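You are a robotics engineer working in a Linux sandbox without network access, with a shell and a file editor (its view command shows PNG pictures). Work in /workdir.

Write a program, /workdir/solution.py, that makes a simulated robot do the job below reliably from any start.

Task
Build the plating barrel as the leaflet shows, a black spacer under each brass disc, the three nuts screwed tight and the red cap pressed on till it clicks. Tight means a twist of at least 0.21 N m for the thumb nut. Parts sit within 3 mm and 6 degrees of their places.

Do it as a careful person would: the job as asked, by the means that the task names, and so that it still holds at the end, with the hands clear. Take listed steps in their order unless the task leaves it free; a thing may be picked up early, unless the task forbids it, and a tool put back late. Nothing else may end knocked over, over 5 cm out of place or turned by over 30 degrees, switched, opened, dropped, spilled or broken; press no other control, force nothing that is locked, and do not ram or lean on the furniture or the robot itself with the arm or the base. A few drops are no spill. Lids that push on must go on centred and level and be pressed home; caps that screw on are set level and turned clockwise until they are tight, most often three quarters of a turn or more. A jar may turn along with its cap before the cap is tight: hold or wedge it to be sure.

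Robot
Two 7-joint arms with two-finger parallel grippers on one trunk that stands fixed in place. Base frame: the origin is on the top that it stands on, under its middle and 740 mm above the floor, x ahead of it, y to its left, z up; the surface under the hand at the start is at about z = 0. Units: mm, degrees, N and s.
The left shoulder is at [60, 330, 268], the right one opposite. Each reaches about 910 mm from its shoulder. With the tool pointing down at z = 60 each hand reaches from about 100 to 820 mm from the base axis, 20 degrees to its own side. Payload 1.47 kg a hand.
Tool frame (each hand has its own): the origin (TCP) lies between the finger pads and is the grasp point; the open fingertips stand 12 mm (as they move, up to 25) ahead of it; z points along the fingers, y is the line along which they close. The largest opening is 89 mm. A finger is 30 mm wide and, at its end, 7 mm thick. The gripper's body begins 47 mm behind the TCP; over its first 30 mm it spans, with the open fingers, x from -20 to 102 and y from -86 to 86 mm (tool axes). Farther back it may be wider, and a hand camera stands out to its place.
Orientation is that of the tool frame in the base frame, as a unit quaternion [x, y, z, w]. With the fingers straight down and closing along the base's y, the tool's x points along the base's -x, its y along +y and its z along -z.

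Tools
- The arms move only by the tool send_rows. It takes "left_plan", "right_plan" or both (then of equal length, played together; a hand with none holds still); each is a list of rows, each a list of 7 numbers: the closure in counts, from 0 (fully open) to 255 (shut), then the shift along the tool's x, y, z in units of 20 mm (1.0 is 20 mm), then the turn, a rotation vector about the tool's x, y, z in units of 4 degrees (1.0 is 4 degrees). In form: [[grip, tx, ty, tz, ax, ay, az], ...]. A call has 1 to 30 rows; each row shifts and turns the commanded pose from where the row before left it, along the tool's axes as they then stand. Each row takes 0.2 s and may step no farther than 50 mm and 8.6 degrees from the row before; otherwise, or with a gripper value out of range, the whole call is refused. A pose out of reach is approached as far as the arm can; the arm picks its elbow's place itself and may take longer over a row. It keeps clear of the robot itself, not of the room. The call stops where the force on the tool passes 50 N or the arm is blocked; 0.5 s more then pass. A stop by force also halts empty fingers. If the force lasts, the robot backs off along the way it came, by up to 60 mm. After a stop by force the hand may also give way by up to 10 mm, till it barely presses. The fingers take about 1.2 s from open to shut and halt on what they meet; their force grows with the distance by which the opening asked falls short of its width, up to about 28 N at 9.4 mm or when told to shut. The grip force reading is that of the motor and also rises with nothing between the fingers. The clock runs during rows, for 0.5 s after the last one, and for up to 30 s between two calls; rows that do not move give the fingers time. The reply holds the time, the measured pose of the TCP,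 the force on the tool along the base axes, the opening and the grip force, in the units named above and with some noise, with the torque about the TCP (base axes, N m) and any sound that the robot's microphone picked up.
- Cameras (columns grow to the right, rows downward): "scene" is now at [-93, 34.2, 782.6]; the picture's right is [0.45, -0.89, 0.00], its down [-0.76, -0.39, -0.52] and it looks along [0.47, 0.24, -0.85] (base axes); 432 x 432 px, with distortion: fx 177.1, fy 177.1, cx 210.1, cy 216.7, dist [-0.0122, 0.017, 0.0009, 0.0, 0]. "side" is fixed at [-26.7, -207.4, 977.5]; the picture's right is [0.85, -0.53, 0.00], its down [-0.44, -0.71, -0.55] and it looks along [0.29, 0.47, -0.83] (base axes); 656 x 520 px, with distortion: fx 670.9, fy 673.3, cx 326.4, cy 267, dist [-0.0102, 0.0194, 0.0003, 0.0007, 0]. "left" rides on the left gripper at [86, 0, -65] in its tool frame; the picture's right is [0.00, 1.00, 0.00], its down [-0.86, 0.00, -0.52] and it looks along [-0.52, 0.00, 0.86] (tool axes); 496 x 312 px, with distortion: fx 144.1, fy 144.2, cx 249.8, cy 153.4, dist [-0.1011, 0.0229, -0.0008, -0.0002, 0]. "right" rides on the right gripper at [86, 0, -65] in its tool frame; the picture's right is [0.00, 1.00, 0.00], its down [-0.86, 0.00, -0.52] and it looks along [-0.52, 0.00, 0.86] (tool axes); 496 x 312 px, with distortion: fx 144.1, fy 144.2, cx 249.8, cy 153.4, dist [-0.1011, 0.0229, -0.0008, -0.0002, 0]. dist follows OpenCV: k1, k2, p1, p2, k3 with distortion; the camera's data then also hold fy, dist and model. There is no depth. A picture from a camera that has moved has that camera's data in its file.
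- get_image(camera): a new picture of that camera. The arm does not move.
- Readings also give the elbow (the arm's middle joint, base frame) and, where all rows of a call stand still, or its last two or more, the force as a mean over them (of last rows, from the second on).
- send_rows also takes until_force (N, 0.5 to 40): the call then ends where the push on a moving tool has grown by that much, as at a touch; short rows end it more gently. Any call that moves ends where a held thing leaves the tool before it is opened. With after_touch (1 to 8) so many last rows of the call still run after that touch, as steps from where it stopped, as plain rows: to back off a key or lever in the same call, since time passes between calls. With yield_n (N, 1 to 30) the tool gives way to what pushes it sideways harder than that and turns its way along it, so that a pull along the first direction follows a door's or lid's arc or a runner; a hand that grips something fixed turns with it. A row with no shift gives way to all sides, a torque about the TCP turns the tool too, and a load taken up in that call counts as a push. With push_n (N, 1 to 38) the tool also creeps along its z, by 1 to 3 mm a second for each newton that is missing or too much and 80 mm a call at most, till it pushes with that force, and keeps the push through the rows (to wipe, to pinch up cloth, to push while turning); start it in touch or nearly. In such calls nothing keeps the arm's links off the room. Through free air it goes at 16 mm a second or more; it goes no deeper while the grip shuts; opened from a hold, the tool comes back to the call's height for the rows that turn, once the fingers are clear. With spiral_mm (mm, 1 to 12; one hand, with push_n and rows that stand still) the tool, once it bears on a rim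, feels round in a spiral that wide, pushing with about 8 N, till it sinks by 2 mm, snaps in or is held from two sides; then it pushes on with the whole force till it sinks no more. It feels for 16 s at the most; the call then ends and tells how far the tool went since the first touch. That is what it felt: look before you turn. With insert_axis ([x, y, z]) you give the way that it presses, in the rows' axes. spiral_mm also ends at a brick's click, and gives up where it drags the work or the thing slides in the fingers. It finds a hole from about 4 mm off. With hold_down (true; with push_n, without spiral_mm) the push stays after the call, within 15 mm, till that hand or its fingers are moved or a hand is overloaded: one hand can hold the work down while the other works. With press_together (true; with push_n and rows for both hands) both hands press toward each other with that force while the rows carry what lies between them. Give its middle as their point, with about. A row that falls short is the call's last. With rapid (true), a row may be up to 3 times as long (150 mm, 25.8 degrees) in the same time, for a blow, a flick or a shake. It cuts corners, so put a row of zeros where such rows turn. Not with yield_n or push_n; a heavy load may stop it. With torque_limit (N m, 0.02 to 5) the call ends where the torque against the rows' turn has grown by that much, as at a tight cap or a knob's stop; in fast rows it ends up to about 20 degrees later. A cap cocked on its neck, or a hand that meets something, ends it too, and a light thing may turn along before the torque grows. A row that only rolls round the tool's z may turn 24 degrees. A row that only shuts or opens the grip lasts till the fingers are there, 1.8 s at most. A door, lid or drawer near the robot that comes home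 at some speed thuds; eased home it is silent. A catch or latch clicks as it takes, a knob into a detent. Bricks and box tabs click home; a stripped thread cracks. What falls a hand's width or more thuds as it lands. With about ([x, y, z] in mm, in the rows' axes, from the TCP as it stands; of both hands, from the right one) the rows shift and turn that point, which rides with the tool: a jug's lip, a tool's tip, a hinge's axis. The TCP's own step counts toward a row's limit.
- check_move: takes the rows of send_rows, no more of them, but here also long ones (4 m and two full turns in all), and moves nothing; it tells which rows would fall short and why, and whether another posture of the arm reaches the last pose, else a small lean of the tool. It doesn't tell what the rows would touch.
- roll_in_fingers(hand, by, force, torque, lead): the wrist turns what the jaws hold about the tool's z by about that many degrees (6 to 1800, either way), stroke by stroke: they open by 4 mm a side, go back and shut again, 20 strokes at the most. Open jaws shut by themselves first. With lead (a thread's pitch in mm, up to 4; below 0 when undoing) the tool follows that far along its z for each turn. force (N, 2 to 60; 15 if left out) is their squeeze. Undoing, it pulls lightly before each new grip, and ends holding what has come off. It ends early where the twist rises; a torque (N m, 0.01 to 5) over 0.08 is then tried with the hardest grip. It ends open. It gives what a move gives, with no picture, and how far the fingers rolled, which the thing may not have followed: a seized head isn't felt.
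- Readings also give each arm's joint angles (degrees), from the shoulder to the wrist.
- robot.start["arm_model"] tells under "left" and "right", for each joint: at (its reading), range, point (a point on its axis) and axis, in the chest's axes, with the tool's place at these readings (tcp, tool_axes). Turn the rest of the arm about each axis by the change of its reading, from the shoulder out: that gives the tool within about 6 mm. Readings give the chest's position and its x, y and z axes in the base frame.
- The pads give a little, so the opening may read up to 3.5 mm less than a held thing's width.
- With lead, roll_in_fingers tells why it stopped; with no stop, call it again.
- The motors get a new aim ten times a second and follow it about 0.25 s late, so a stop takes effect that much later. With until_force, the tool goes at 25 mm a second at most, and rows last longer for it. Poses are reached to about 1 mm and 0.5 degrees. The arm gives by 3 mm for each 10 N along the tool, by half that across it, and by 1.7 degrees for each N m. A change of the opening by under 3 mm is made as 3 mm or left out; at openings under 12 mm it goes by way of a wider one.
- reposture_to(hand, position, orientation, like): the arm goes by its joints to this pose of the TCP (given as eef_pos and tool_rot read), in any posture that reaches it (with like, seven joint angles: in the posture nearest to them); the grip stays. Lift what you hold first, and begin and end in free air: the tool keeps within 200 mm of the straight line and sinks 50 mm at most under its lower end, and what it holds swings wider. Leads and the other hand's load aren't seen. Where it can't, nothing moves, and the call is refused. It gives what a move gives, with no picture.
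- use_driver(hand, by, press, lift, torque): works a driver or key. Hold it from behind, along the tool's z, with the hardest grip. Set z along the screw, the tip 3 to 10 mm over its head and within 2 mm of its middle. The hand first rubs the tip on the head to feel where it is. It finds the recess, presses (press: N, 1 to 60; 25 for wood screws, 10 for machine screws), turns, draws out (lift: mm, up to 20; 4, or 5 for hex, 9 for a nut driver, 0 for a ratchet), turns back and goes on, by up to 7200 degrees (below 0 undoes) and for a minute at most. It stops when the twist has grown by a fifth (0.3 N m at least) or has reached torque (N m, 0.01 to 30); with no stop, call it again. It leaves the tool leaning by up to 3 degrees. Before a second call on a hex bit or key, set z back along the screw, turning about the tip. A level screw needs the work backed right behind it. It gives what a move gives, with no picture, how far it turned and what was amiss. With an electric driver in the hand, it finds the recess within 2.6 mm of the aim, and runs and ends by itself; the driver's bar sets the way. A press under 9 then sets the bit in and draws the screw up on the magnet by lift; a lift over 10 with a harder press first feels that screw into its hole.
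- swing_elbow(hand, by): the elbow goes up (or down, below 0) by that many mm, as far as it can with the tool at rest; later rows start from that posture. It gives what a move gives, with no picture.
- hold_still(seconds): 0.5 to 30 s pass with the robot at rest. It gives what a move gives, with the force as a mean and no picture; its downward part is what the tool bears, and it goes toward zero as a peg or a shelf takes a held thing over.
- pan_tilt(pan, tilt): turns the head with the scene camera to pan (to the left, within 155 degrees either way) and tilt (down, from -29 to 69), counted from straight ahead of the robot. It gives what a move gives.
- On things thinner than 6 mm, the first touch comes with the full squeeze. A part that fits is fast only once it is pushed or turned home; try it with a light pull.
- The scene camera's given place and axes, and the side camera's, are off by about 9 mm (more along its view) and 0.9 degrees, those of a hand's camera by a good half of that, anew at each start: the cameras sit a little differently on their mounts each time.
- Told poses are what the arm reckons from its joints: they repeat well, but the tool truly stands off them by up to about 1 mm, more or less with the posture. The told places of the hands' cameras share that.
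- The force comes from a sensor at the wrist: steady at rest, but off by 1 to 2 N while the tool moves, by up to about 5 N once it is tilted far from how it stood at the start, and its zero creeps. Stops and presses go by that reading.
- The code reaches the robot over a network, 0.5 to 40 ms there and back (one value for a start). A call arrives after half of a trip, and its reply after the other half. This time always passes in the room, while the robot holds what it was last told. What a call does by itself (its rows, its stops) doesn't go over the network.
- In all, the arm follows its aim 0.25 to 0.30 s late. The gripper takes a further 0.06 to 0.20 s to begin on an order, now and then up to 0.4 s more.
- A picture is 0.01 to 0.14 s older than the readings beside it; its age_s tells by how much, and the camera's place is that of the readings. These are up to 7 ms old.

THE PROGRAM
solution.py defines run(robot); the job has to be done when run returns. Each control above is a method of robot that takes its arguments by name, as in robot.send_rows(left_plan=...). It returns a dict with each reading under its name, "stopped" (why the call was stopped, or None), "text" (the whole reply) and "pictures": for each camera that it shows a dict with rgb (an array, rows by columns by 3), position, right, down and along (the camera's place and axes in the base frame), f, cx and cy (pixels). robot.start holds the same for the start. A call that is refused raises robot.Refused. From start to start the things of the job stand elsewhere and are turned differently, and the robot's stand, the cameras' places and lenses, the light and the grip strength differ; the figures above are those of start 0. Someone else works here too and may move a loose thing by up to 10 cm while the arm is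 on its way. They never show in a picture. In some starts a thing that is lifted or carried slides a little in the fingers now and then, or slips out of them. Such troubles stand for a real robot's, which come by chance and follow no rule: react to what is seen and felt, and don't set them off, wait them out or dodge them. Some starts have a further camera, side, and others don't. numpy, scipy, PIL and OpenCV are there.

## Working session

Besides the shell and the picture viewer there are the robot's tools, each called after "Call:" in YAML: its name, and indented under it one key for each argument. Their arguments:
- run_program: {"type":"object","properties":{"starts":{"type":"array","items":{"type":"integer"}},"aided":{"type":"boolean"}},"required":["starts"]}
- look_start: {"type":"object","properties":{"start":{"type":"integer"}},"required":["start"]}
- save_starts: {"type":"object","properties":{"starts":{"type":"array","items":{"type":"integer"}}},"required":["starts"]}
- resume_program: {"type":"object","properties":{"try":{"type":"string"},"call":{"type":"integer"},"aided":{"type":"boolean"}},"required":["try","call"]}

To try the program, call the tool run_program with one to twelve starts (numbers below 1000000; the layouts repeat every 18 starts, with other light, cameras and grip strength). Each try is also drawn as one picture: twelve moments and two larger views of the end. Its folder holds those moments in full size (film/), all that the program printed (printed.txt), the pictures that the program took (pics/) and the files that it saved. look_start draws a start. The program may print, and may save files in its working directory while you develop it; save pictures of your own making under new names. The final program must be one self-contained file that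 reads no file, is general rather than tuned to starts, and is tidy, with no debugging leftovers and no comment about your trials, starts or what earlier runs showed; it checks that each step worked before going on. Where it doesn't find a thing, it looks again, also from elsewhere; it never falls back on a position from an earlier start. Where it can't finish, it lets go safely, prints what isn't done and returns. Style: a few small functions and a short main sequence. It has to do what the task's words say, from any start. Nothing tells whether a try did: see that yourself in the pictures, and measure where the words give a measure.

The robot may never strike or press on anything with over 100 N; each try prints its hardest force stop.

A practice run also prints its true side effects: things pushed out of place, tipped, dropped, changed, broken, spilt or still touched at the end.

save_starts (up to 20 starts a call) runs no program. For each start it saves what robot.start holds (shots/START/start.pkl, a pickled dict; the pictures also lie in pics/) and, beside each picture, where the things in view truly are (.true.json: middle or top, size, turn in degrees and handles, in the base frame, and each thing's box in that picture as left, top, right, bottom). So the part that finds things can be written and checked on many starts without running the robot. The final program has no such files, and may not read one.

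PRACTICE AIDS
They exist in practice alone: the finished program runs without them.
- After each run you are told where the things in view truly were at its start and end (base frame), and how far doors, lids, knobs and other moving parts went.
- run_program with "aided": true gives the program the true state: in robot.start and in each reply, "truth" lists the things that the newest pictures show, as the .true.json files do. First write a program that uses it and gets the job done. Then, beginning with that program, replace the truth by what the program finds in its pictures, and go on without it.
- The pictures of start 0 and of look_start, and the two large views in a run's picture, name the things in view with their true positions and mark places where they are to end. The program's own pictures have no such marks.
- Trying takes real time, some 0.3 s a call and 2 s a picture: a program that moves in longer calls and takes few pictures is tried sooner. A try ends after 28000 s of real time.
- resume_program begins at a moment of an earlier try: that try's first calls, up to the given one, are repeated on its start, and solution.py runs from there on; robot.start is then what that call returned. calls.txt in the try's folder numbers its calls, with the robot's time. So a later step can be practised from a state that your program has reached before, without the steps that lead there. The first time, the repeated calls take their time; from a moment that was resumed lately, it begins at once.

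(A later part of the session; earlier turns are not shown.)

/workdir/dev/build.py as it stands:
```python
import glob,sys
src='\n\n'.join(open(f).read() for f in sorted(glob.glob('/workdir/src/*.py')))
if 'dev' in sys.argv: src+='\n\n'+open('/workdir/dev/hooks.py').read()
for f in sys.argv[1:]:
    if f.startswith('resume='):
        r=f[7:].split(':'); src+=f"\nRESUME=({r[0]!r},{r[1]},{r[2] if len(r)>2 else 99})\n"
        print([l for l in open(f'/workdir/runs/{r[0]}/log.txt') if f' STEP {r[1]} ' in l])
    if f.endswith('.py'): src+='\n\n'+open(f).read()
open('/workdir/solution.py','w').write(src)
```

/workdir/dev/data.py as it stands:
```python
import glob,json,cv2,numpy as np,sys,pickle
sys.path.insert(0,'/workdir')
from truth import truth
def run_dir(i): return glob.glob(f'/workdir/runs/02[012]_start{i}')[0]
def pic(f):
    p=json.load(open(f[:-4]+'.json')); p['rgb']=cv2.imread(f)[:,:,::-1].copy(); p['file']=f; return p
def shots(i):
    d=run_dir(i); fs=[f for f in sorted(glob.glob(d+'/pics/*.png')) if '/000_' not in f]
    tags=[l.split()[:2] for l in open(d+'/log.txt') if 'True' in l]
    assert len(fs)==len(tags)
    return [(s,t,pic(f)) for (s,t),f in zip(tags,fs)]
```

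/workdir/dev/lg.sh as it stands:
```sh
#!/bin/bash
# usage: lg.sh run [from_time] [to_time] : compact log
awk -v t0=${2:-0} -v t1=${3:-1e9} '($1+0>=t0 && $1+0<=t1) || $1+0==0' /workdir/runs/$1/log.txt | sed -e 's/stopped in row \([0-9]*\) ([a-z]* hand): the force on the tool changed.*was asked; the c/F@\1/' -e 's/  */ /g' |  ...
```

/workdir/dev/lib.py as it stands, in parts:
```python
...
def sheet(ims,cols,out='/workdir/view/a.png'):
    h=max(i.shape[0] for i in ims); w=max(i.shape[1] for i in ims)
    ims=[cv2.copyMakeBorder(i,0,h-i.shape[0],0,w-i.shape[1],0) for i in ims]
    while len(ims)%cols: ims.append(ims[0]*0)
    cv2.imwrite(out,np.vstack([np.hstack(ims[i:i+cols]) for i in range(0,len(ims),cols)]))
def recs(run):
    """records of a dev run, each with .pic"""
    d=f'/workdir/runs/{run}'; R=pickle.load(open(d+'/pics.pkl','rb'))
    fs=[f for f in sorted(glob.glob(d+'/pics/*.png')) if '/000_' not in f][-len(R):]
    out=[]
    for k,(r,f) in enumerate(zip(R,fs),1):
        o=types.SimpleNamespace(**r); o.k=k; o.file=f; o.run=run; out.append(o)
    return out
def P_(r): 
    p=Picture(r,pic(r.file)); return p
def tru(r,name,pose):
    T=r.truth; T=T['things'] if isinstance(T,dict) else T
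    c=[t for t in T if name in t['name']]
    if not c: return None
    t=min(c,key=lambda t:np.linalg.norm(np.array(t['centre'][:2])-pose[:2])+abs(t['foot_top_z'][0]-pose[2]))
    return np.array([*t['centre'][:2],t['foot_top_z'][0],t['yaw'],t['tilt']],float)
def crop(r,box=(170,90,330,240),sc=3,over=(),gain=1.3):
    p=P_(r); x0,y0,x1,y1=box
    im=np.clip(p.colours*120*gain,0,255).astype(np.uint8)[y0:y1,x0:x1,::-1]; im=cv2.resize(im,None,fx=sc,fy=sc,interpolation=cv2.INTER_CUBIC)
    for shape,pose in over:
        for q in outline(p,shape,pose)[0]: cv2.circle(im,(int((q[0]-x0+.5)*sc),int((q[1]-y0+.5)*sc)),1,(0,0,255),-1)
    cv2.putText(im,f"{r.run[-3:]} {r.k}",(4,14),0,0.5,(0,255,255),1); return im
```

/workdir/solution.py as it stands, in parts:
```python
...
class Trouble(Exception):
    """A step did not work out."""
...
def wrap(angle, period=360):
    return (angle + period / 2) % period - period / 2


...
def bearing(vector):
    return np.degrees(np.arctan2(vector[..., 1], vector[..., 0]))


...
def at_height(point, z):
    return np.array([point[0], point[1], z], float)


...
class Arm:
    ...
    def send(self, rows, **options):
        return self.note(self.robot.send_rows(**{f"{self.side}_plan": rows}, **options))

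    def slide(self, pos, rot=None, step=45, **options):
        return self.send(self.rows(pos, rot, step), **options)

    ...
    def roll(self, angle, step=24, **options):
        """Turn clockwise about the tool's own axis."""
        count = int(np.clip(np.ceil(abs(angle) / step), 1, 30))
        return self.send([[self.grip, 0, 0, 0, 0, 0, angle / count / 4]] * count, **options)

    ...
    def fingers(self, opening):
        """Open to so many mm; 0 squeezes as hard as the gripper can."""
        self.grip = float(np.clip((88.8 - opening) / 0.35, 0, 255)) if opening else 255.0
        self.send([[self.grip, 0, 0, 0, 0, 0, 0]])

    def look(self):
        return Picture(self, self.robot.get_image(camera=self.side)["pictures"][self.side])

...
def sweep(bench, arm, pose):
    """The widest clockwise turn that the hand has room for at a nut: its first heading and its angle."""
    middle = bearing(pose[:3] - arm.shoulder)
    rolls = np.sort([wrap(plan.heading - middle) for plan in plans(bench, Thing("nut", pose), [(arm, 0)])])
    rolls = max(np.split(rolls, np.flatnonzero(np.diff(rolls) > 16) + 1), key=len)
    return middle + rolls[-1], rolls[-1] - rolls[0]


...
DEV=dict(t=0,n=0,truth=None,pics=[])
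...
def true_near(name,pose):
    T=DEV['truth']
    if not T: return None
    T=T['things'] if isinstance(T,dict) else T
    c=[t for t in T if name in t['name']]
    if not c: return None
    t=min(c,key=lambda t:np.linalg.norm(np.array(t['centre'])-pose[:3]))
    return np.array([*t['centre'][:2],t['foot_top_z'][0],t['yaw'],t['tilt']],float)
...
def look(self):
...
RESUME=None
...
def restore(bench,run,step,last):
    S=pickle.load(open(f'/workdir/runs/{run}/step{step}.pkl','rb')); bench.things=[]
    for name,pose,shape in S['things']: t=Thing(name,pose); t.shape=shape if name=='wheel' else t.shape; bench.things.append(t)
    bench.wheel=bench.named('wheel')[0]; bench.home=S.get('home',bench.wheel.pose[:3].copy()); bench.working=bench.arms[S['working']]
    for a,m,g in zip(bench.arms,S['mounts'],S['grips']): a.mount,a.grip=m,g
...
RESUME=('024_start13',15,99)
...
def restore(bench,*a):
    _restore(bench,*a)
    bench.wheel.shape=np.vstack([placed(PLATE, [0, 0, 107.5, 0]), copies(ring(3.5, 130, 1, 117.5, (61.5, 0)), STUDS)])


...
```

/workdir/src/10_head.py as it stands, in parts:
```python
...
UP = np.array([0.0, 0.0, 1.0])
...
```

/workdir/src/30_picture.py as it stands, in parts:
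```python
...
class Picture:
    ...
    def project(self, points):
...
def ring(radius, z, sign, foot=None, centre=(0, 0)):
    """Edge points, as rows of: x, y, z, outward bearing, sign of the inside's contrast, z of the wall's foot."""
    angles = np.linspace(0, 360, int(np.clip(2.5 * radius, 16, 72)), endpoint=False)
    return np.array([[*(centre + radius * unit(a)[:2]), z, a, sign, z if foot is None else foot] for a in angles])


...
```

Call:
resume_program:
  try: "024_start13"
  call: 413
  aided: true

```text
start 13: the program ran to its end; ended at 1165 s after 468 calls; force stops 0; side effects: none; picture: runs/028_start13/film.png
truly, at the start (base frame, mm): barrel gear wheel middle [211.0, -166.0, 65.0], turned 89.0 degrees; punched panel middle [136.0, 39.0, 53.0], turned -110.0 degrees; punched panel middle [168.0, 27.0, 53.0], turned -110.0 degrees; punched panel middle [200.0, 16.0, 53.0], turned -110.0 degrees; punched panel middle [232.0, 4.0, 53.0], turned -110.0 degrees; punched panel middle [264.0, -8.0, 53.0], turned -110.0 degrees; punched panel middle [296.0, -19.0, 53.0], turned -110.0 degrees; contact rod middle [360.0, -334.0, 74.0], turned -92.0 degrees; spacer middle [407.0, -62.0, 8.0], turned 72.0 degrees; contact disc middle [145.0, -489.0, 4.0], turned 87.0 degrees; spacer middle [361.0, -119.0, 8.0], turned 10.0 degrees; contact disc middle [433.0, -330.0, 4.0], turned -6.0 degrees; spacer middle [396.0, -176.0, 8.0], turned 130.0 degrees; contact disc middle [363.0, -243.0, 4.0], turned 14.0 degrees; end plate middle [465.0, 174.0, 12.0], turned -179.0 degrees; bearing bush middle [427.0, -113.0, 11.0], turned 113.0 degrees
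truly, at the end (base frame, mm): barrel gear wheel middle [212.0, -164.0, 65.0], turned 86.0 degrees; punched panel middle [241.0, -121.0, 61.0], turned 146.0 degrees; punched panel middle [189.0, -117.0, 61.0], turned -154.0 degrees; contact rod middle [212.0, -165.0, 82.0], turned -49.0 degrees; end plate middle [212.0, -164.0, 119.0], turned 86.0 degrees; bearing bush middle [212.0, -164.0, 130.0], turned 123.0 degrees; thumb nut middle [161.0, -130.0, 125.0], turned -97.0 degrees; thumb nut middle [267.0, -138.0, 125.0], turned 102.0 degrees; thumb nut middle [207.0, -225.0, 125.0], turned -17.0 degrees; rod cap middle [356.0, -446.0, 28.0], turned -92.0 degrees; large masking plug middle [232.0, -700.0, 29.0], turned -90.0 degrees; small masking plug middle [274.0, -700.0, 29.0], turned -90.0 degrees; large masking plug middle [316.0, -700.0, 29.0], turned -90.0 degrees; plug holder middle [295.0, -700.0, 11.0], turned -90.0 degrees; valve body middle [260.0, -860.0, 32.0], turned -90.0 degrees; small masking plug middle [358.0, -700.0, 29.0], turned -90.0 degrees
truly, parts that move: floor fan vanes turns from 0 (shut) to 180 (open) degrees: 0 at the start, 0 to 0 on the way, 0 at the end
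Trying again, because the bush will not go home.
Trying again, because there is no way to bring the bush.
Trying again, because there is no way to bring the bush.
Trying again, because there is no way to bring the bush.
Stopped because there is no way to bring the bush. Not done: bush, cap.
```

```bash
cd /workdir && dev/lg.sh 028_start13 | awk '/twist/{printf "%s ", $4; next}{print}' | cut -c1-400; tail -22 runs/028_start13/moves.txt | cut -c1-150
```

```text
 0.0 #0 STEP 15 fit_nut 0
 549.5 #6 hover nut r [ 228 -498 18] h=-45 lean=0 cost=2.1
 551.5 #8 locate nut pic1 moved [1.9 1.3 0. ] score 0.89 support 0.90 err [ -0.1 0.3 -28. ]
 556.1 #11 held nut 30.0
 561.8 #15 hover nut r [ 159 -135 117] h=-16 lean=0 cost=1.3
 563.0 #17 inhand nut true-est(tool) [ 0.5 0.2 -0.4] tilt 0.0 op 30.0
 563.0 #17 locate wheel pic2 moved [-0.8 0.7 0.1] score 0.63 support 0.65 err [-0.3 -0.3 0.2]
 563.0 #17 scan pic2 shift -0.2 score 0.10
 563.0 #17 offset nut [-0.7 0. 28. ]
 567.4 #20 ! r [ 160. -134.9 157. ] F [ 0.3 -0.4 0.6] T [0.05, 0.04, 0.02] op 30.0 FORCE
 567.4 #20 touches [-0.7 0. 28. ]
 570.3 #23 ! r [ 160.8 -135.4 157.5] F [-0.3 -0.9 1.3] T [0.08, 0.06, 0.02] op 30.0 FORCE
 570.3 #23 touches [-0.7 0. 28. ]
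 573.5 #26 ! r [ 158.8 -134.6 156.9] F [ 0.4 -1.2 1.2] T [0.05, 0.04, 0.02] op 30.0 FORCE
 573.5 #26 touches [-0.7 0. 28. ]
 577.1 #29 ! r [ 159.3 -135.6 151.9] F [ 0.2 -0.4 0.8] T [0.05, 0.04, 0.0] op 30.0 FORCE
 577.1 #29 sweep [209.2 300. ]
 666.0 #70 ! r [ 158.8 -135.9 146.2] F [0.2 1.3 0.6] T [0.01, 0.01, 0.0] op 30.0 TORQUE
 666.0 #70 sweep [209.2 300. ]
0.017 -0.010 0.097 0.120 0.153 0.127  687.8 #92 inhand nut true-est(tool) [1.6 0.5 2.6] tilt 0.0 op 29.5
 687.8 #92 wheel [ 211. -166. 0. 89. 0.] [ 159. -134. 117. -78. 0.] [-1.2 -2.1 8.5] [ 158.6 -135.1 147.6] 29.5
0.160 0.137 0.233 0.240  699.3 #105 inhand nut true-est(tool) [0.9 0.2 1.8] tilt 0.0 op 29.5
 699.3 #105 wheel [ 211. -166. 0. 89. 0.] [ 159. -134. 117. -88. 0.] [-0.6 -0.9 9.7] [ 158.6 -134.5 146.8] 29.5
0.227 0.180 0.133 0.133  710.6 #118 inhand nut true-est(tool) [0.6 0.1 0.4] tilt 0.0 op 29.5
 710.6 #118 wheel [ 211. -166. 0. 88. 0.] [ 159. -134. 117. -90. 0.] [-0.7 -0.7 9.5] [ 158.8 -134. 145.4] 29.5
0.140 0.207 0.237 0.220  722.0 #131 inhand nut true-est(tool) [ 0.4 0.1 -1.4] tilt 0.0 op 30.0
 722.0 #131 wheel [ 211. -166. 0. 88. 0.] [ 159. -134. 117. -91. 0.] [0.1 1.4 8.3] [ 158.9 -134. 143.6] 30.0
0.213 0.197 0.257 0.280  733.4 #144 inhand nut true-est(tool) [ 1.4 0.7 -2.9] tilt 0.0 op 29.3
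 733.4 #144 wheel [ 211. -166. 0. 88. 0.] [ 160. -134. 117. -93. 0.] [ 0.3 -1.2 8.5] [ 158.9 -134. 142.1] 29.3
0.297 0.230  739.1 #151 inhand nut true-est(tool) [ 1.5 0.6 -3.8] tilt 0.0 op 30.0
 739.1 #151 wheel [ 211. -166. 0. 88. 0.] [ 160. -134. 117. -94. 0.] [ 0.2 -0.6 10.4] [ 159. -133.8 141.2] 30.0
 744.7 #156 shows nut pic9 0.80+0.74 dz -1.6 true [ 160. -134. 117. -94. 0.]
 744.7 #156 STEP 16 fit_nut 120
 749.8 #160 hover nut r [ 352 -504 18] h=-30 lean=0 cost=0.1
 751.8 #162 locate nut pic10 moved [1.6 2.6 0. ] score 0.89 support 0.94 err [ -0.4 0.6 -28. ]
 756.4 #165 held nut 29.5
 761.3 #169 hover nut r [ 210 -227 117] h=74 lean=0 cost=0.7
 762.7 #171 inhand nut true-est(tool) [-0.4 0.5 -0.2] tilt 0.0 op 29.5
 762.7 #171 locate wheel pic11 moved [-0.4 0.5 -1.3] score 0.52 support 0.61 err [ 0.4 0.2 -0.1]
 762.7 #171 scan pic11 shift -0.4 score 0.09
 762.7 #171 offset nut [ 0.1 -0. 28.2]
 767.6 #174 ! r [ 209.1 -227.7 152.3] F [-0.2 -0.6 0.5] T [0.12, 0.07, 0.02] op 29.5 FORCE
 767.6 #174 sweep [177.9 285. ]
 854.5 #215 ! r [ 208.9 -226.4 147.5] F [ 0.9 -0.1 0.9] T [-0.13, 0.17, -0.01] op 30.0 TORQUE
 854.5 #215 sweep [177.9 285. ]
0.017 0.017 0.100 0.137 0.140 0.200  876.3 #237 inhand nut true-est(tool) [0.4 0.8 2.6] tilt 0.0 op 30.0
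 876.3 #237 wheel [ 212. -166. 0. 88. 0.] [ 210. -227. 117. -3. 0.] [-1.3 -1.1 5.2] [ 209. -226.9 147.8] 30.0
0.173 0.157 0.183 0.207  887.6 #250 inhand nut true-est(tool) [0.2 0.7 2.1] tilt 0.0 op 29.5
 887.6 #250 wheel [ 212. -166. 0. 88. 0.] [ 210. -227. 117. -7. 0.] [-1.6 -0.4 6.2] [ 209.2 -226.8 147.3] 29.5
0.297 0.267 0.250 0.213  899.0 #263 inhand nut true-est(tool) [0.4 0.4 1.5] tilt 0.0 op 30.0
 899.0 #263 wheel [ 212. -166. 0. 88. 0.] [ 210. -227. 117. -13. 0.] [-1.1 0.1 6.2] [ 209.4 -226.9 146.7] 30.0
0.177 0.177 0.237 0.333  910.5 #276 inhand nut true-est(tool) [-1.3 0.1 0.5] tilt 0.0 op 29.5
 910.5 #276 wheel [ 212. -166. 0. 88. 0.] [ 209. -227. 117. -14. 0.] [-0.6 0.8 6.3] [ 209.9 -226.6 145.7] 29.5
0.163 0.227 0.220 0.177  921.9 #289 inhand nut true-est(tool) [-1.1 0.1 -0.2] tilt 0.0 op 29.5
 921.9 #289 wheel [ 212. -166. 0. 87. 0.] [ 209. -227. 117. -15. 0.] [-1.2 -0.2 6.4] [ 209.8 -226.9 145. ] 29.5
0.227 0.223  927.6 #296 inhand nut true-est(tool) [-1. -0.1 -0.7] tilt 0.0 op 29.5
 927.6 #296 wheel [ 212. -166. 0. 87. 0.] [ 209. -227. 117. -16. 0.] [-2. -0.7 6.6] [ 209.7 -227.2 144.5] 29.5
 933.0 #301 shows nut pic18 0.71+0.75 dz -1.0 true [ 209. -227. 117. -16. 0.]
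 933.0 #301 STEP 17 fit_nut 240
 937.5 #305 hover nut r [ 290 -502 18] h=-30 lean=0 cost=0.1
 939.5 #307 locate nut pic19 moved [1.9 2.8 0. ] score 0.89 support 0.94 err [ -0.1 -0.2 -28. ]
 943.9 #310 held nut 29.5
 950.6 #314 hover nut r [ 265 -137 117] h=-167 lean=0 cost=2.5
 952.5 #316 inhand nut true-est(tool) [-0.3 0.3 -0.1] tilt 1.0 op 29.5
 952.5 #316 locate wheel pic20 moved [ 0.3 -0.3 -1.3] score 0.44 support 0.54 err [-0.3 -0.1 -0.4]
 952.5 #316 scan pic20 shift -1.0 score 0.11
 952.5 #316 offset nut [ 0.1 -0. 28.7]
 957.2 #319 ! r [ 266.3 -138.5 157. ] F [ 0. -0.4 0.6] T [0.05, 0.06, 0.02] op 29.5 FORCE
 957.2 #319 touches [ 0.1 -0. 28.7]
 960.9 #322 sweep [191.6 300. ]
1045.3 #358 ! r [ 265.8 -138.8 148. ] F [0.7 0.3 1.5] T [0.02, -0.07, 0.0] op 29.5 TORQUE
1045.3 #358 sweep [191.6 300. ]
0.010 0.017 0.110 0.100 0.150 0.183 1067.0 #380 inhand nut true-est(tool) [-1. 0. 1.7] tilt 0.0 op 29.5
1067.0 #380 wheel [ 212. -166. 0. 87. 0.] [ 266. -139. 117. 113. 0.] [-3.1 -3.9 13.3] [ 266.1 -138.1 147.4] 29.5
0.187 0.237 0.180 0.167 1078.4 #393 inhand nut true-est(tool) [-1.8 0.8 -0.2] tilt 0.0 op 30.0
1078.4 #393 wheel [ 212. -166. 0. 87. 0.] [ 267. -139. 117. 108. 0.] [-1.4 -1.2 12.6] [ 267. -137.1 145.5] 30.0
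0.123 0.170 0.203 0.290 1089.9 #406 inhand nut true-est(tool) [-2.3 0.9 -2.1] tilt 0.0 op 29.5
1089.9 #406 wheel [ 212. -166. 0. 86. 0.] [ 267. -139. 117. 105. 0.] [ 1.2 -1.7 13.3] [ 267.8 -137. 143.6] 29.5
0.267 0.137 0.183 0.260 1101.2 #419 inhand nut true-est(tool) [-1.3 -0.1 -4.5] tilt 0.0 op 29.5
1101.2 #419 wheel [ 212. -166. 0. 86. 0.] [ 267. -138. 117. 104. 0.] [ 0.3 -3.5 14.3] [ 268.1 -137.6 141.2] 29.5
0.317 0.373 0.390 0.400 1112.5 #432 inhand nut true-est(tool) [-0.6 -0. -4.5] tilt 0.0 op 30.0
1112.5 #432 wheel [ 212. -164. 0. 86. 0.] [ 267. -138. 117. 102. 0.] [ 1.3 -3.4 14.2] [ 267.4 -137.9 141.2] 30.0
1112.5 #433 inhand nut true-est(tool) [-0.6 -0. -4.5] tilt 0.0 op 30.0
1112.5 #433 wheel [ 212. -164. 0. 86. 0.] [ 267. -138. 117. 102. 0.] [ 1.3 -3.4 14.2] [ 267.4 -137.9 141.2] 30.0
1120.1 #438 shows nut pic27 0.76+0.87 dz 0.3 true [ 267. -138. 117. 102. 0.]
1120.1 #438 STEP 18 fit_bush
1126.4 #442 hover bush r [ 428 -114 0] h=30 lean=0 cost=0.1
1128.4 #444 locate bush pic28 moved [-1.9 0.2 0. ] score 0.86 support 0.73 err [-0.9 -0.8 7. ]
1132.7 #447 held bush 31.7
1137.4 #451 hover bush r [ 211 -166 118] h=42 lean=0 cost=0.1
1138.8 #453 inhand bush true-est(tool) [ 1.2 0.2 -0.5] tilt 0.0 op 31.7
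1138.8 #453 locate wheel pic29 moved [-0.3 1.7 -1.3] score 0.49 support 0.53 err [-0.6 -0.4 -0.6]
1138.8 #453 scan pic29 shift 1.0 score 0.23
1138.8 #453 offset bush [-0.2 -0. 38.7]
1150.3 #461 ! r [ 211.4 -164.7 157.6] F [ 0.3 -0.7 1.1] T [0.04, 0.08, 0.02] op 31.7 FORCE
1156.9 #465 ! r [ 211.9 -164.2 165.3] F [ 0.5 -0.5 1. ] T [0.07, 0.07, 0.02] op 14.4 FORCE
1156.9 #465 TROUBLE the bush will not go home ['run', 'persist', 'persist', 'fit_bush']
1156.9 #465 TROUBLE there is no way to bring the bush ['fit_bush', 'fetch', 'make_room', 'roomier']
1156.9 #465 TROUBLE there is no way to bring the bush ['fit_bush', 'fetch', 'make_room', 'roomier']
1156.9 #465 TROUBLE there is no way to bring the bush ['fit_bush', 'fetch', 'make_room', 'roomier']
1156.9 #465 TROUBLE there is no way to bring the bush ['fit_bush', 'fetch', 'make_room', 'roomier']
1164.6 #468 end cpu 8.628584106
1129.6 #445 send r [ 425.3 -113.7   68.4] F [ 0.5 -0.2  0.7] T [0.03, 0.07, 0.03] op 46.3   
1131.4 #446 send r [ 426.5 -114.1   38.5] F [ 0.4 -0.4  0.8] T [0.05, 0.05, 0.03] op 46.3 {'until_force': 6}  
1132.7 #447 send r [ 426.6 -114.    38.7] F [ 0.2 -0.3  0.9] T [0.03, 0.03, 0.04] op 31.7   
1134.1 #448 send r [ 426.7 -113.9   68.6] F [ 0.4 -0.4  0.5] T [0.06, 0.05, 0.02] op 31.7   
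1135.7 #449 send r [ 425.3 -114.4  290. ] F [ 0.6 -0.2  0.2] T [0.03, 0.08, 0.01] op 31.7   
1137.4 #450 repo r [ 211.4 -166.5  290.3] F [ 0.4 -0.4  0.5] T [0.06, 0.06, 0.02] op 31.7   
1138.8 #452 send r [ 211.1 -166.4  224.2] F [ 0.3 -0.4  0.5] T [0.05, 0.04, 0.02] op 31.7   
1140.1 #454 send r [ 212.2 -164.5  201. ] F [ 0.5 -0.3  0.6] T [0.04, 0.07, 0.02] op 31.7   
1141.6 #455 send r [ 211.9 -163.3  188.4] F [ 0.4 -0.5  0.5] T [0.06, 0.05, 0.02] op 31.7 {'until_force': 4}  
1144.0 #456 send r [ 211.4 -165.3  176.1] F [ 0.2 -0.4  0.4] T [0.08, 0.05, 0.03] op 31.7 {'until_force': 4}  
1144.8 #457 send r [ 211.6 -164.   176.6] F [ 0.3 -0.9  0.6] T [0.06, 0.05, 0.02] op 31.7   
1145.7 #458 send r [ 211.7 -164.2  171.9] F [ 0.2 -0.8  0.4] T [0.06, 0.05, 0.01] op 31.7 {'until_force': 4}  
1148.1 #459 send r [ 211.6 -164.4  161.4] F [ 0.  -0.8  0.3] T [0.06, 0.02, 0.01] op 31.7 {'until_force': 4}  
1148.9 #460 send r [ 211.5 -164.4  160.2] F [ 0.2 -0.7  0.7] T [0.03, 0.06, 0.02] op 31.7 {'until_force': 8}  
1150.3 #461 send r [ 211.4 -164.7  157.6] F [ 0.3 -0.7  1.1] T [0.04, 0.08, 0.02] op 31.7 {'until_force': 5}  FORCE
1151.5 #462 send r [ 211.4 -164.7  157.6] F [ 0.5 -0.4  0.7] T [0.05, 0.08, 0.02] op 40.3   
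1152.5 #463 send r [ 211.4 -164.8  177.1] F [ 0.4 -0.4  0.2] T [0.06, 0.04, 0.01] op 40.3   
1153.6 #464 send r [ 211.5 -164.8  177.2] F [ 0.5 -0.4  0.2] T [0.05, 0.07, 0.01] op 14.4   
1156.9 #465 send r [ 211.9 -164.2  165.3] F [ 0.5 -0.5  1. ] T [0.07, 0.07, 0.02] op 14.4 {'until_force': 8}  FORCE
1159.9 #466 send r [ 212.  -164.4  290.4] F [ 0.4 -0.4  0.3] T [0.05, 0.06, 0.02] op 14.4   
1162.4 #467 repo r [ 234.1 -480.8  290. ] F [ 0.9 -0.5  0.2] T [0.06, 0.11, 0.02] op 14.4   
1164.6 #468 repo r [ 164.4 -715.8  290. ] F [ 0.5 -0.5  0.5] T [0.06, 0.06, 0.01] op 14.4   
```

```bash
cd /workdir && ls runs/028_start13 runs/028_start13/film | head -40; for r in 016_start0 017_start0 018_start0 019_start0 020_start0; do echo == $r; ls runs/$r | tr '\n' ' '; wc -l runs/$r/printed.txt; done; grep -l -i "nut\|roll" runs/0[01]*/printed.txt runs/0[01]*/log.txt runs/0[01]*/calls.txt 2>/dev/null
```

```text
runs/028_start13:
calls.txt
film
film.png
log.txt
model.pkl
moves.txt
pics
pics.pkl
printed.txt
solution.py
step15.pkl
step16.pkl
step17.pkl
step18.pkl

runs/028_start13/film:
00_540s.png
01_569s.png
02_633s.png
03_667s.png
04_703s.png
05_780s.png
06_823s.png
07_913s.png
08_965s.png
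09_1019s.png
10_1130s.png
11_1165s.png
== 016_start0
calls.txt film film.png pics printed.txt solution.py 28 runs/016_start0/printed.txt
== 017_start0
calls.txt film film.png pics printed.txt solution.py 33 runs/017_start0/printed.txt
== 018_start0
film film.png pics printed.txt solution.py 65 runs/018_start0/printed.txt
== 019_start0
calls.txt film film.png pics printed.txt solution.py 13 runs/019_start0/printed.txt
== 020_start0
calls.txt film film.png log.txt pics printed.txt solution.py 0 runs/020_start0/printed.txt
runs/004_start0/printed.txt
runs/012_start0/printed.txt
runs/013_start0/printed.txt
runs/012_start0/calls.txt
runs/013_start0/calls.txt
```

View /workdir/runs/028_start13/film.png

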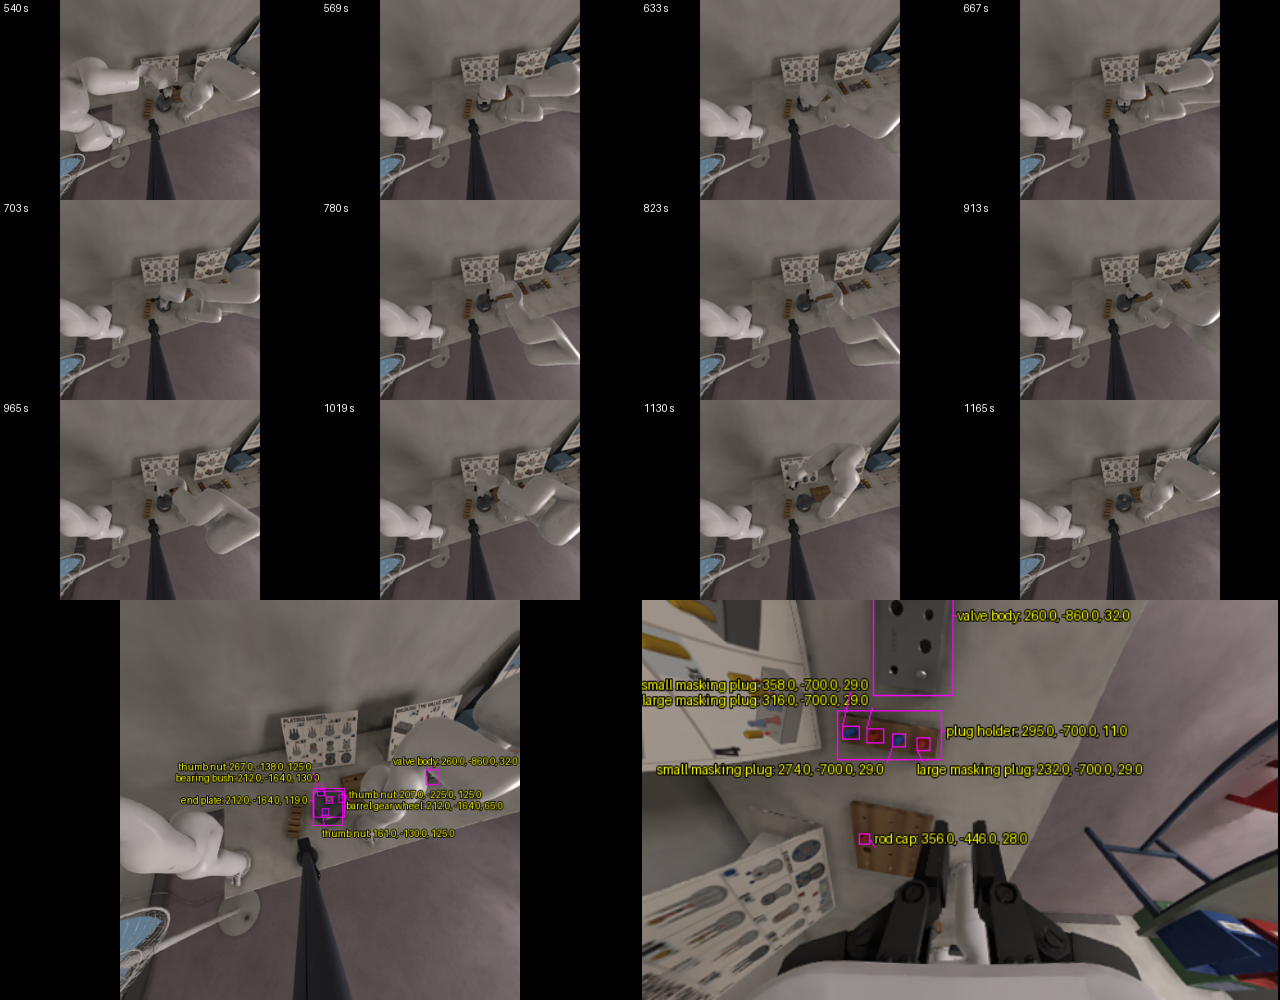

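```bash
cd /workdir && cut -c1-220 runs/012_start0/printed.txt | tail -32; echo; cut -c1-220 runs/013_start0/printed.txt | tail -40; cd dev; cat > t34.py <<'E'
from lib import *
R=recs('028_start13'); ims=[]
r=R[27]; t=tru(r,'bush',np.array([427,-113,0.])); px=P_(r).project(t[:3]+12*UP).astype(int); print(t)
ims.append(crop(r,(px[0]-36,px[1]-36,px[0]+36,px[1]+36),8,[(ring(16,22,1),t[:4]),(ring(16,12,1),t[:4]),(ring(9,0,1),t[:4])],0.9))
r=R[28]; t=tru(r,'bush',r.hold[1]); px=P_(r).project(t[:3]+12*UP).astype(int); print(t)
ims.append(crop(r,(px[0]-36,px[1]-36,px[0]+36,px[1]+36),8,[(ring(16,22,1),t[:4]),(ring(16,12,1),t[:4]),(ring(9,0,1),t[:4])],0.9))
sheet(ims,2)
E
python3 t34.py
```

```text
at         t=32.3 [237.4 613.4  34.5] h=101.0 F=[ 0.1 -0.1  0.1] T=[0.01, 0.01, 0.01] op=56.0 gf=0.0 st=None 
shut       t=33.7 [237.3 613.2  34.5] h=101.0 F=[-0.2 -0.7  1.2] T=[0.05, 0.22, 0.06] op=37.5 gf=27.7 st=None 
up         t=35.4 [237.  614.  229.5] h=101.0 F=[ 0.1 -0.2 -2.3] T=[0.02, 0.0, 0.01] op=37.5 gf=28.0 st=None 
near       t=40.5 [299.6 238.5 171.5] h=89.1 F=[-0.1 -0.2 -2.4] T=[0.03, -0.01, 0.01] op=37.5 gf=27.4 st=None 
down       t=43.6 [299.6 238.4 141.1] h=88.5 F=[-0.2 -0.1 -2.3] T=[0.02, 0.0, 0.01] op=37.5 gf=27.3 st=stopped in row 13 (left hand): the force on the tool changed by as much as was asked; the commanded pose now lies on 
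at         t=51.4 [140.2  77.5  27.7] h=0.2 F=[ 0.  -0.2  0.2] T=[0.02, 0.0, 0.0] op=50.5 gf=0.0 st=None 
shut       t=52.7 [140.2  77.6  27.8] h=-0.1 F=[ 0.1 -0.2  0.3] T=[0.02, 0.0, 0.01] op=30.0 gf=28.1 st=None 
down       t=59.2 [300.9 299.1 151.8] h=-0.1 F=[ 0.7 -0.4  0.5] T=[0.0, 0.0, 0.0] op=30.0 gf=28.3 st=stopped in row 7 (left hand): the force on the tool changed by as much as was asked; the commanded pose now lies on the
roll       t=102.1 [299.4 302.  150.8] h=179.3 F=[0. 0. 0.] T=[0.0, -0.01, 0.0] op=44.8 gf=0.0 st=None {'fingers rolled': 720.0, 'strokes': 5}
    fingers rolled: 720.0 | strokes: 5
roll       t=153.8 [301.4 302.9 148.8] h=178.9 F=[-0.1 -0.2  0.1] T=[0.02, -0.03, 0.0] op=44.8 gf=0.2 st=None {'fingers rolled': 720.0, 'strokes': 5}
    fingers rolled: 720.0 | strokes: 5
roll       t=204.7 [301.4 304.7 145.8] h=178.1 F=[ 0.1 -0.4 -0.1] T=[0.05, 0.0, 0.01] op=44.5 gf=0.1 st=None {'fingers rolled': 720.0, 'strokes': 5}
    fingers rolled: 720.0 | strokes: 5

start      t=204.7 [301.8 304.4 146.1] h=178.1 F=[ 0.  -0.3 -0.1] T=[0.04, -0.01, 0.01] op=44.5 gf=0.0 st=None {'taken': '', 'arm_model': {'left': {'at': [-35.64, -21.54, 4.07, 127.11, 1.56, 74.43, 147.71], 'range': [[-1
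roll       t=229.9 [301.6 304.3 146.7] h=-92.8 F=[ 0.  -0.2  0.1] T=[0.03, 0.0, 0.0] op=44.8 gf=0.0 st=the twist at the wrist rose to the torque asked for {'fingers rolled': 143.0, 'strokes': 3}
    fingers rolled: 143.0 | strokes: 3 | stopped: the twist at the wrist rose to the torque asked for
shut       t=231.5 [301.6 304.3 146.8] h=-92.8 F=[ 0.1 -0.1  0.2] T=[0.02, -0.03, -0.01] op=30.0 gf=27.8 st=None 
twist      t=232.6 [301.5 304.3 146.8] h=-94.5 F=[ 0.8 -0.6  0.2] T=[0.08, 0.2, 0.14] op=30.0 gf=27.8 st=None 
twist      t=233.8 [301.4 304.4 146.7] h=-96.4 F=[ 0.4 -0.1  0.1] T=[0.07, 0.17, 0.21] op=30.0 gf=28.2 st=None 
twist      t=234.9 [301.4 304.4 146.7] h=-98.4 F=[-1.   0.1  0.7] T=[-0.01, -0.14, 0.18] op=30.0 gf=28.0 st=None 
twist      t=236.1 [301.2 304.3 146.7] h=-100.5 F=[ 1.3 -0.5  0.1] T=[0.09, 0.06, 0.1] op=30.0 gf=28.1 st=None 
twist      t=237.2 [301.3 304.4 146.7] h=-102.6 F=[ 0.4 -0.1  0.2] T=[0.06, 0.02, 0.14] op=29.5 gf=28.0 st=None 
twist      t=238.3 [301.3 304.5 146.7] h=-104.4 F=[-0.1 -0.3  0.7] T=[0.03, 0.04, 0.19] op=29.5 gf=28.0 st=None 
[ 427. -113.    0.  113.    0.]
[ 212. -166.  186.  124.    0.]
```

View /workdir/view/a.png

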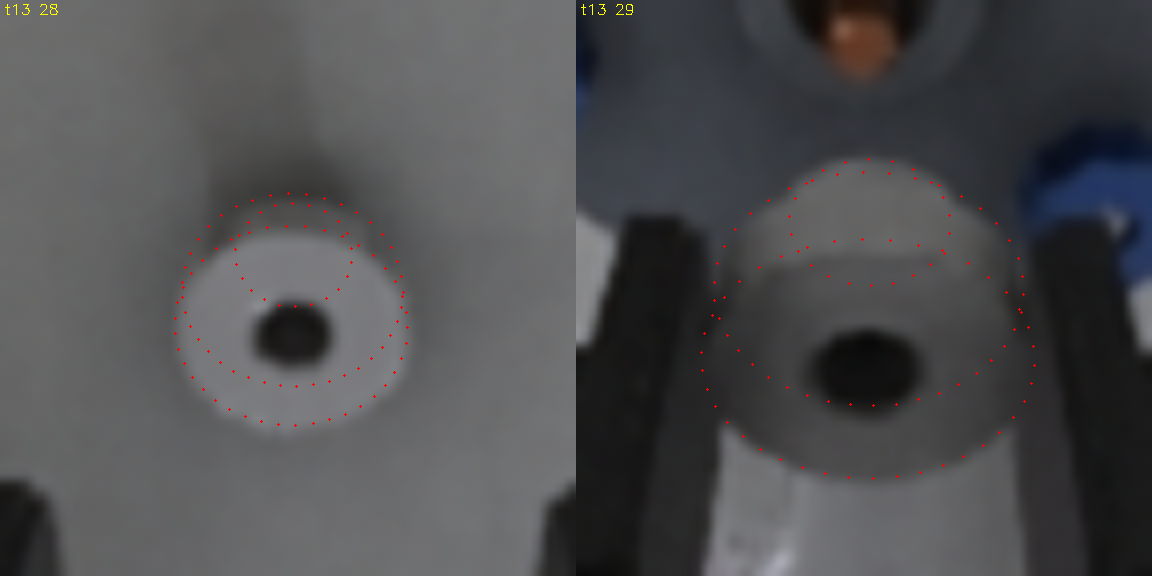

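```bash
cd /workdir && grep -n "roll_in" runs/013_start0/solution.py | head; sed -n '411,416p;482,487p' runs/028_start13/calls.txt | cut -c1-200; cat > dev/x4.py <<'E'
MODE='A'
def persist(bench,step,*details):
    restore(bench,*RESUME); arm=bench.working; arm.grip=255.
    pose=np.array([159,-134,117,0.]); 
    def st(tag):
        arm.look(); print(tag,'wheel',true_near('wheel',bench.wheel.pose)[[0,1,3]],'nut',true_near('nut',pose)[[0,1,3]],'F',arm.force,'T',arm.torque.tolist(),'z',arm.pos[2],'h',round(bearing(arm.rot[:,0])),'op',arm.opening,DEV['t'])
    first,angle=sweep(bench,arm,pose)
    def regrip(z=147,ahead=40):
        arm.fingers(40); arm.roll(-wrap(first - bearing(arm.rot[:, 0]) - angle / 2) - angle / 2+ahead); arm.slide(at_height(pose,z),step=5); st('open'); arm.fingers(0)
    st('start'); regrip()
    EXP(arm,st,regrip)
    raise Trouble('dev')
def EXP(arm,st,regrip):
    arm.send([[255,0,0,0,0,0,0]]*4,push_n=6); st('push')
    for step in (2,2,4,8,16):
        r=arm.roll(32,step,push_n=6); st(f'roll {step} {r.get("heard")}')
    regrip()
    arm.send([[255,0,0,0,0,0,0]]*4,push_n=6); st('push')
    for lim in (0.4,0.35,0.3,0.25):
        r=arm.roll(32,4,push_n=6,torque_limit=lim); st(f'lim {lim} {bool(r["stopped"])}')
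        arm.roll(-1.5,push_n=6); st('back')
    regrip(ahead=200)
    for i in range(8):
        arm.roll(-3,push_n=6); st('undo')
E
python3 dev/build.py dev resume=028_start13:15 dev/x4.py
```

```text
7:        rep=L.note(robot.roll_in_fingers(hand='left',by=720,lead=1.25,torque=0.3)); L.say('roll'); extra(rep); L.shot()
411 539.1 s send_rows
412 540.1 s send_rows
413 540.2 s get_image
414 542.0 s send_rows
415 543.9 s reposture_to
416 546.8 s reposture_to
482 664.0 s send_rows
483 666.0 s send_rows
484 667.1 s send_rows
485 668.3 s send_rows
486 669.1 s send_rows
487 670.1 s hold_still
['   0.0 #0 STEP 15 fit_nut 0\n']
```

Call:
resume_program:
  try: "028_start13"
  call: 483
  aided: true

```text
start 13: the program ran to its end; ended at 705 s after 64 calls; force stops 0; side effects: pb nut0 is still touched; picture: runs/029_start13/film.png
truly, at the start (base frame, mm): barrel gear wheel middle [211.0, -166.0, 65.0], turned 89.0 degrees; punched panel middle [136.0, 39.0, 53.0], turned -110.0 degrees; punched panel middle [168.0, 27.0, 53.0], turned -110.0 degrees; punched panel middle [200.0, 16.0, 53.0], turned -110.0 degrees; punched panel middle [232.0, 4.0, 53.0], turned -110.0 degrees; punched panel middle [264.0, -8.0, 53.0], turned -110.0 degrees; punched panel middle [296.0, -19.0, 53.0], turned -110.0 degrees; contact rod middle [360.0, -334.0, 74.0], turned -92.0 degrees; spacer middle [407.0, -62.0, 8.0], turned 72.0 degrees; contact disc middle [145.0, -489.0, 4.0], turned 87.0 degrees; spacer middle [361.0, -119.0, 8.0], turned 10.0 degrees; contact disc middle [433.0, -330.0, 4.0], turned -6.0 degrees; spacer middle [396.0, -176.0, 8.0], turned 130.0 degrees; contact disc middle [363.0, -243.0, 4.0], turned 14.0 degrees; end plate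 middle [465.0, 174.0, 12.0], turned -179.0 degrees; bearing bush middle [427.0, -113.0, 11.0], turned 113.0 degrees
truly, at the end (base frame, mm): barrel gear wheel middle [211.0, -167.0, 65.0], turned 89.0 degrees; punched panel middle [159.0, -166.0, 61.0], turned -91.0 degrees; punched panel middle [237.0, -122.0, 61.0], turned 149.0 degrees; punched panel middle [186.0, -121.0, 61.0], turned -150.0 degrees; contact rod middle [211.0, -167.0, 82.0], turned -45.0 degrees; end plate middle [211.0, -166.0, 119.0], turned 90.0 degrees; bearing bush middle [427.0, -113.0, 11.0], turned 113.0 degrees; thumb nut middle [158.0, -136.0, 125.0], turned -67.0 degrees; thumb nut middle [292.0, -499.0, 26.0], turned -92.0 degrees; thumb nut middle [354.0, -502.0, 26.0], turned -92.0 degrees; rod cap middle [356.0, -446.0, 28.0], turned -92.0 degrees; panel holder middle [215.0, 10.0, 16.0], turned -110.0 degrees; parts board middle [295.0, -415.0, 13.0], turned -92.0 degrees; floor fan vanes middle [-176.0, 624.0, 250.0], turned to 0.0 degrees (shut 0.0, open 180.0); barrel leaflet middle [597.0, -238.0, 133.0], turned -96.0 degrees
truly, parts that move: floor fan vanes turns from 0 (shut) to 180 (open) degrees: 0 at the start, 0 to 0 on the way, 0 at the end
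.1] T [-0.04, 0.0, 0.0] z 220.6 h 35 op 40.1 682.2
push wheel [ 211. -167.   89.] nut [ 158. -136.  -67.] F [ 0.   0.2 -0.1] T [-0.05, 0.0, 0.0] z 220.6 h 35 op 0.0 684.4
lim 0.4 False wheel [ 211. -167.   89.] nut [ 158. -136.  -67.] F [-0.3 -0.3 -0.1] T [0.02, -0.04, 0.0] z 220.6 h 35 op 0.0 685.2
back wheel [ 211. -167.   89.] nut [ 158. -136.  -67.] F [-0.2 -0.2 -0.1] T [0.0, -0.02, -0.01] z 220.6 h 35 op 0.0 686.0
lim 0.35 False wheel [ 211. -167.   89.] nut [ 158. -136.  -67.] F [-0.5 -0.2 -0.2] T [0.0, -0.05, -0.01] z 220.6 h 35 op 0.0 686.8
back wheel [ 211. -167.   89.] nut [ 158. -136.  -67.] F [-0.2  0.3 -0.3] T [-0.07, -0.03, -0.01] z 220.5 h 35 op 0.0 687.6
lim 0.3 False wheel [ 211. -167.   89.] nut [ 158. -136.  -67.] F [-0.6  0.3 -0.7] T [-0.04, -0.08, 0.0] z 220.5 h 35 op 0.0 688.5
back wheel [ 211. -167.   89.] nut [ 158. -136.  -67.] F [-0.2  0.4 -0.5] T [-0.06, -0.02, 0.0] z 220.5 h 35 op 0.0 689.3
lim 0.25 False wheel [ 211. -167.   89.] nut [ 158. -136.  -67.] F [ 0.   0.2 -0.4] T [-0.03, 0.01, -0.01] z 220.6 h 35 op 0.0 690.1
back wheel [ 211. -167.   89.] nut [ 158. -136.  -67.] F [-0.1  0.2 -0.2] T [-0.05, -0.01, 0.0] z 220.6 h 35 op 0.0 690.9
open wheel [ 211. -167.   89.] nut [ 158. -136.  -67.] F [-0.4 -0.1 -0.5] T [-0.02, -0.06, -0.01] z 220.5 h 35 op 40.1 693.8
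undo wheel [ 211. -167.   89.] nut [ 158. -136.  -67.] F [-0.1  0.   0. ] T [-0.03, -0.01, 0.0] z 220.4 h 35 op 0.0 696.0
undo wheel [ 211. -167.   89.] nut [ 158. -136.  -67.] F [-0.3  0.3 -0.5] T [-0.06, -0.03, -0.01] z 220.4 h 35 op 0.0 696.8
undo wheel [ 211. -167.   89.] nut [ 158. -136.  -67.] F [-0.2  0.5 -0.7] T [-0.09, -0.02, -0.01] z 220.4 h 35 op 0.0 697.6
undo wheel [ 211. -167.   89.] nut [ 158. -136.  -67.] F [-0.1  0.4 -0.8] T [-0.07, -0.01, -0.01] z 220.4 h 35 op 0.0 698.4
undo wheel [ 211. -167.   89.] nut [ 158. -136.  -67.] F [-0.4  0.7 -0.5] T [-0.1, -0.06, 0.0] z 220.4 h 35 op 0.0 699.2
undo wheel [ 211. -167.   89.] nut [ 158. -136.  -67.] F [-0.2  0.7 -0.7] T [-0.1, -0.03, 0.0] z 220.4 h 35 op 0.0 700.0
undo wheel [ 211. -167.   89.] nut [ 158. -136.  -67.] F [-0.1  0.3  0. ] T [-0.06, 0.0, -0.01] z 220.4 h 35 op 0.0 700.9
undo wheel [ 211. -167.   89.] nut [ 158. -136.  -67.] F [-0.4  0.  -0.1] T [-0.02, -0.04, -0.01] z 220.4 h 35 op 0.0 701.7
Stopped because dev. Not done: finding the parts, rod, spacer 1, disc 1, spacer 2, disc 2, spacer 3, disc 3, panel 1, panel 2, panel 3, panel 4, panel 5, panel 6, end plate, nut 1, nut 2, nut 3, bush, cap.
```

```bash
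cd /workdir; head -8 runs/029_start13/printed.txt | cut -c1-200; head -12 runs/029_start13/moves.txt | cut -c1-260; sed -n '482,487p' runs/029_start13/calls.txt
```

```text
start wheel [ 211. -166.   89.] nut [ 159. -135.  -66.] F [-0.3 -0.1  0. ] T [-0.02, -0.04, 0.0] z 290.1 h 58 op 47.3 0
open wheel [ 211. -167.   89.] nut [ 158. -136.  -66.] F [ 0.   0.5 -0.9] T [-0.08, 0.0, 0.0] z 227.6 h 35 op 40.3 672.3
push wheel [ 211. -167.   89.] nut [ 158. -136.  -66.] F [-0.5  0.5 -0.7] T [-0.08, -0.06, 0.0] z 220.4 h 35 op 0.0 674.8
roll 2 None wheel [ 211. -167.   89.] nut [ 158. -136.  -66.] F [-0.2  0.2 -0.3] T [-0.03, -0.02, 0.0] z 220.5 h 35 op 0.0 675.6
roll 2 None wheel [ 211. -167.   89.] nut [ 158. -136.  -66.] F [-0.4  0.1 -0.1] T [-0.04, -0.05, 0.0] z 220.6 h 35 op 0.0 676.5
roll 4 None wheel [ 211. -167.   89.] nut [ 158. -136.  -66.] F [ 0.  -0.2  0. ] T [0.0, 0.01, -0.01] z 220.6 h 35 op 0.0 677.3
roll 8 None wheel [ 211. -167.   89.] nut [ 158. -136.  -66.] F [-0.1 -0.2 -0.1] T [0.0, -0.01, -0.01] z 220.6 h 35 op 0.0 678.1
roll 16 None wheel [ 211. -167.   89.] nut [ 158. -136.  -66.] F [-0.4  0.  -0.3] T [-0.02, -0.04, 0.0] z 220.5 h 35 op 0.0 678.9
 667.2 #2 send l [163.7 716.3 290.2] F [-0.2 -0.2  0. ] T [0.0, -0.02, -0.01] op 40.3   
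 668.1 #3 send l [163.6 716.4 290. ] F [-0.1  0.4 -0.4] T [-0.07, 0.0, 0.0] op 40.3   
 672.3 #4 send l [161.4 348.7 227.6] F [ 0.   0.5 -0.9] T [-0.08, 0.0, 0.0] op 40.3   left hand out of reach, approached as far as the arm can: row 14 (row 14: the arm would meet the robot's body; short by 29.0 mm and 0.0 degrees)
 673.7 #6 send l [161.4 348.7 227.6] F [-0.4  0.2  0. ] T [-0.05, -0.05, -0.01] op 0.0   
 674.8 #7 send l [161.6 348.6 220.4] F [-0.5  0.5 -0.7] T [-0.08, -0.06, 0.0] op 0.0 {'push_n': 6}  left hand out of reach, approached as far as the arm can: row 3 (row 3: the arm would meet the robot's body; short by 0.0 mm and 0.0 degrees)
 675.6 #9 send l [161.6 348.6 220.5] F [-0.2  0.2 -0.3] T [-0.03, -0.02, 0.0] op 0.0 {'push_n': 6}  left hand out of reach, approached as far as the arm can: row 1 (row 1: the arm would meet the robot's body; short by 0.0 mm and 2.0 degrees)
 676.5 #11 send l [161.6 348.5 220.6] F [-0.4  0.1 -0.1] T [-0.04, -0.05, 0.0] op 0.0 {'push_n': 6}  left hand out of reach, approached as far as the arm can: row 1 (row 1: the arm would meet the robot's body; short by 0.0 mm and 2.0 degrees)
 677.3 #13 send l [161.5 348.5 220.6] F [ 0.  -0.2  0. ] T [0.0, 0.01, -0.01] op 0.0 {'push_n': 6}  left hand out of reach, approached as far as the arm can: row 1 (row 1: the arm would meet the robot's body; short by 0.0 mm and 4.0 degrees)
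 678.1 #15 send l [161.5 348.5 220.6] F [-0.1 -0.2 -0.1] T [0.0, -0.01, -0.01] op 0.0 {'push_n': 6}  left hand out of reach, approached as far as the arm can: row 1 (row 1: the arm would meet the robot's body; short by 0.0 mm and 8.0 degrees)
 678.9 #17 send l [161.5 348.5 220.5] F [-0.4  0.  -0.3] T [-0.02, -0.04, 0.0] op 0.0 {'push_n': 6}  left hand out of reach, approached as far as the arm can: row 1 (row 1: the arm would meet the robot's body; short by 0.0 mm and 16.0 degrees)
 680.7 #19 send l [161.6 348.5 220.5] F [-0.2  0.6 -0.2] T [-0.1, -0.03, -0.01] op 40.1   
 681.5 #20 send l [161.5 348.5 220.5] F [ 0.   0.2 -0.4] T [-0.04, 0.01, 0.0] op 40.1   
482 664.0 s send_rows
483 666.0 s send_rows
484 666.0 s get_image
485 667.2 s send_rows
486 668.1 s send_rows
487 672.3 s send_rows
```

```bash
cd /workdir && sed -i 's/arm=bench.working; arm.grip=255./arm=bench.working=bench.arms[1]; arm.grip=255./' dev/x4.py && sed -i "s/arm.look(); print(tag/arm.look(); log(tag/" dev/x4.py && python3 dev/build.py dev resume=028_start13:15 dev/x4.py
```

```text
['   0.0 #0 STEP 15 fit_nut 0\n']
```

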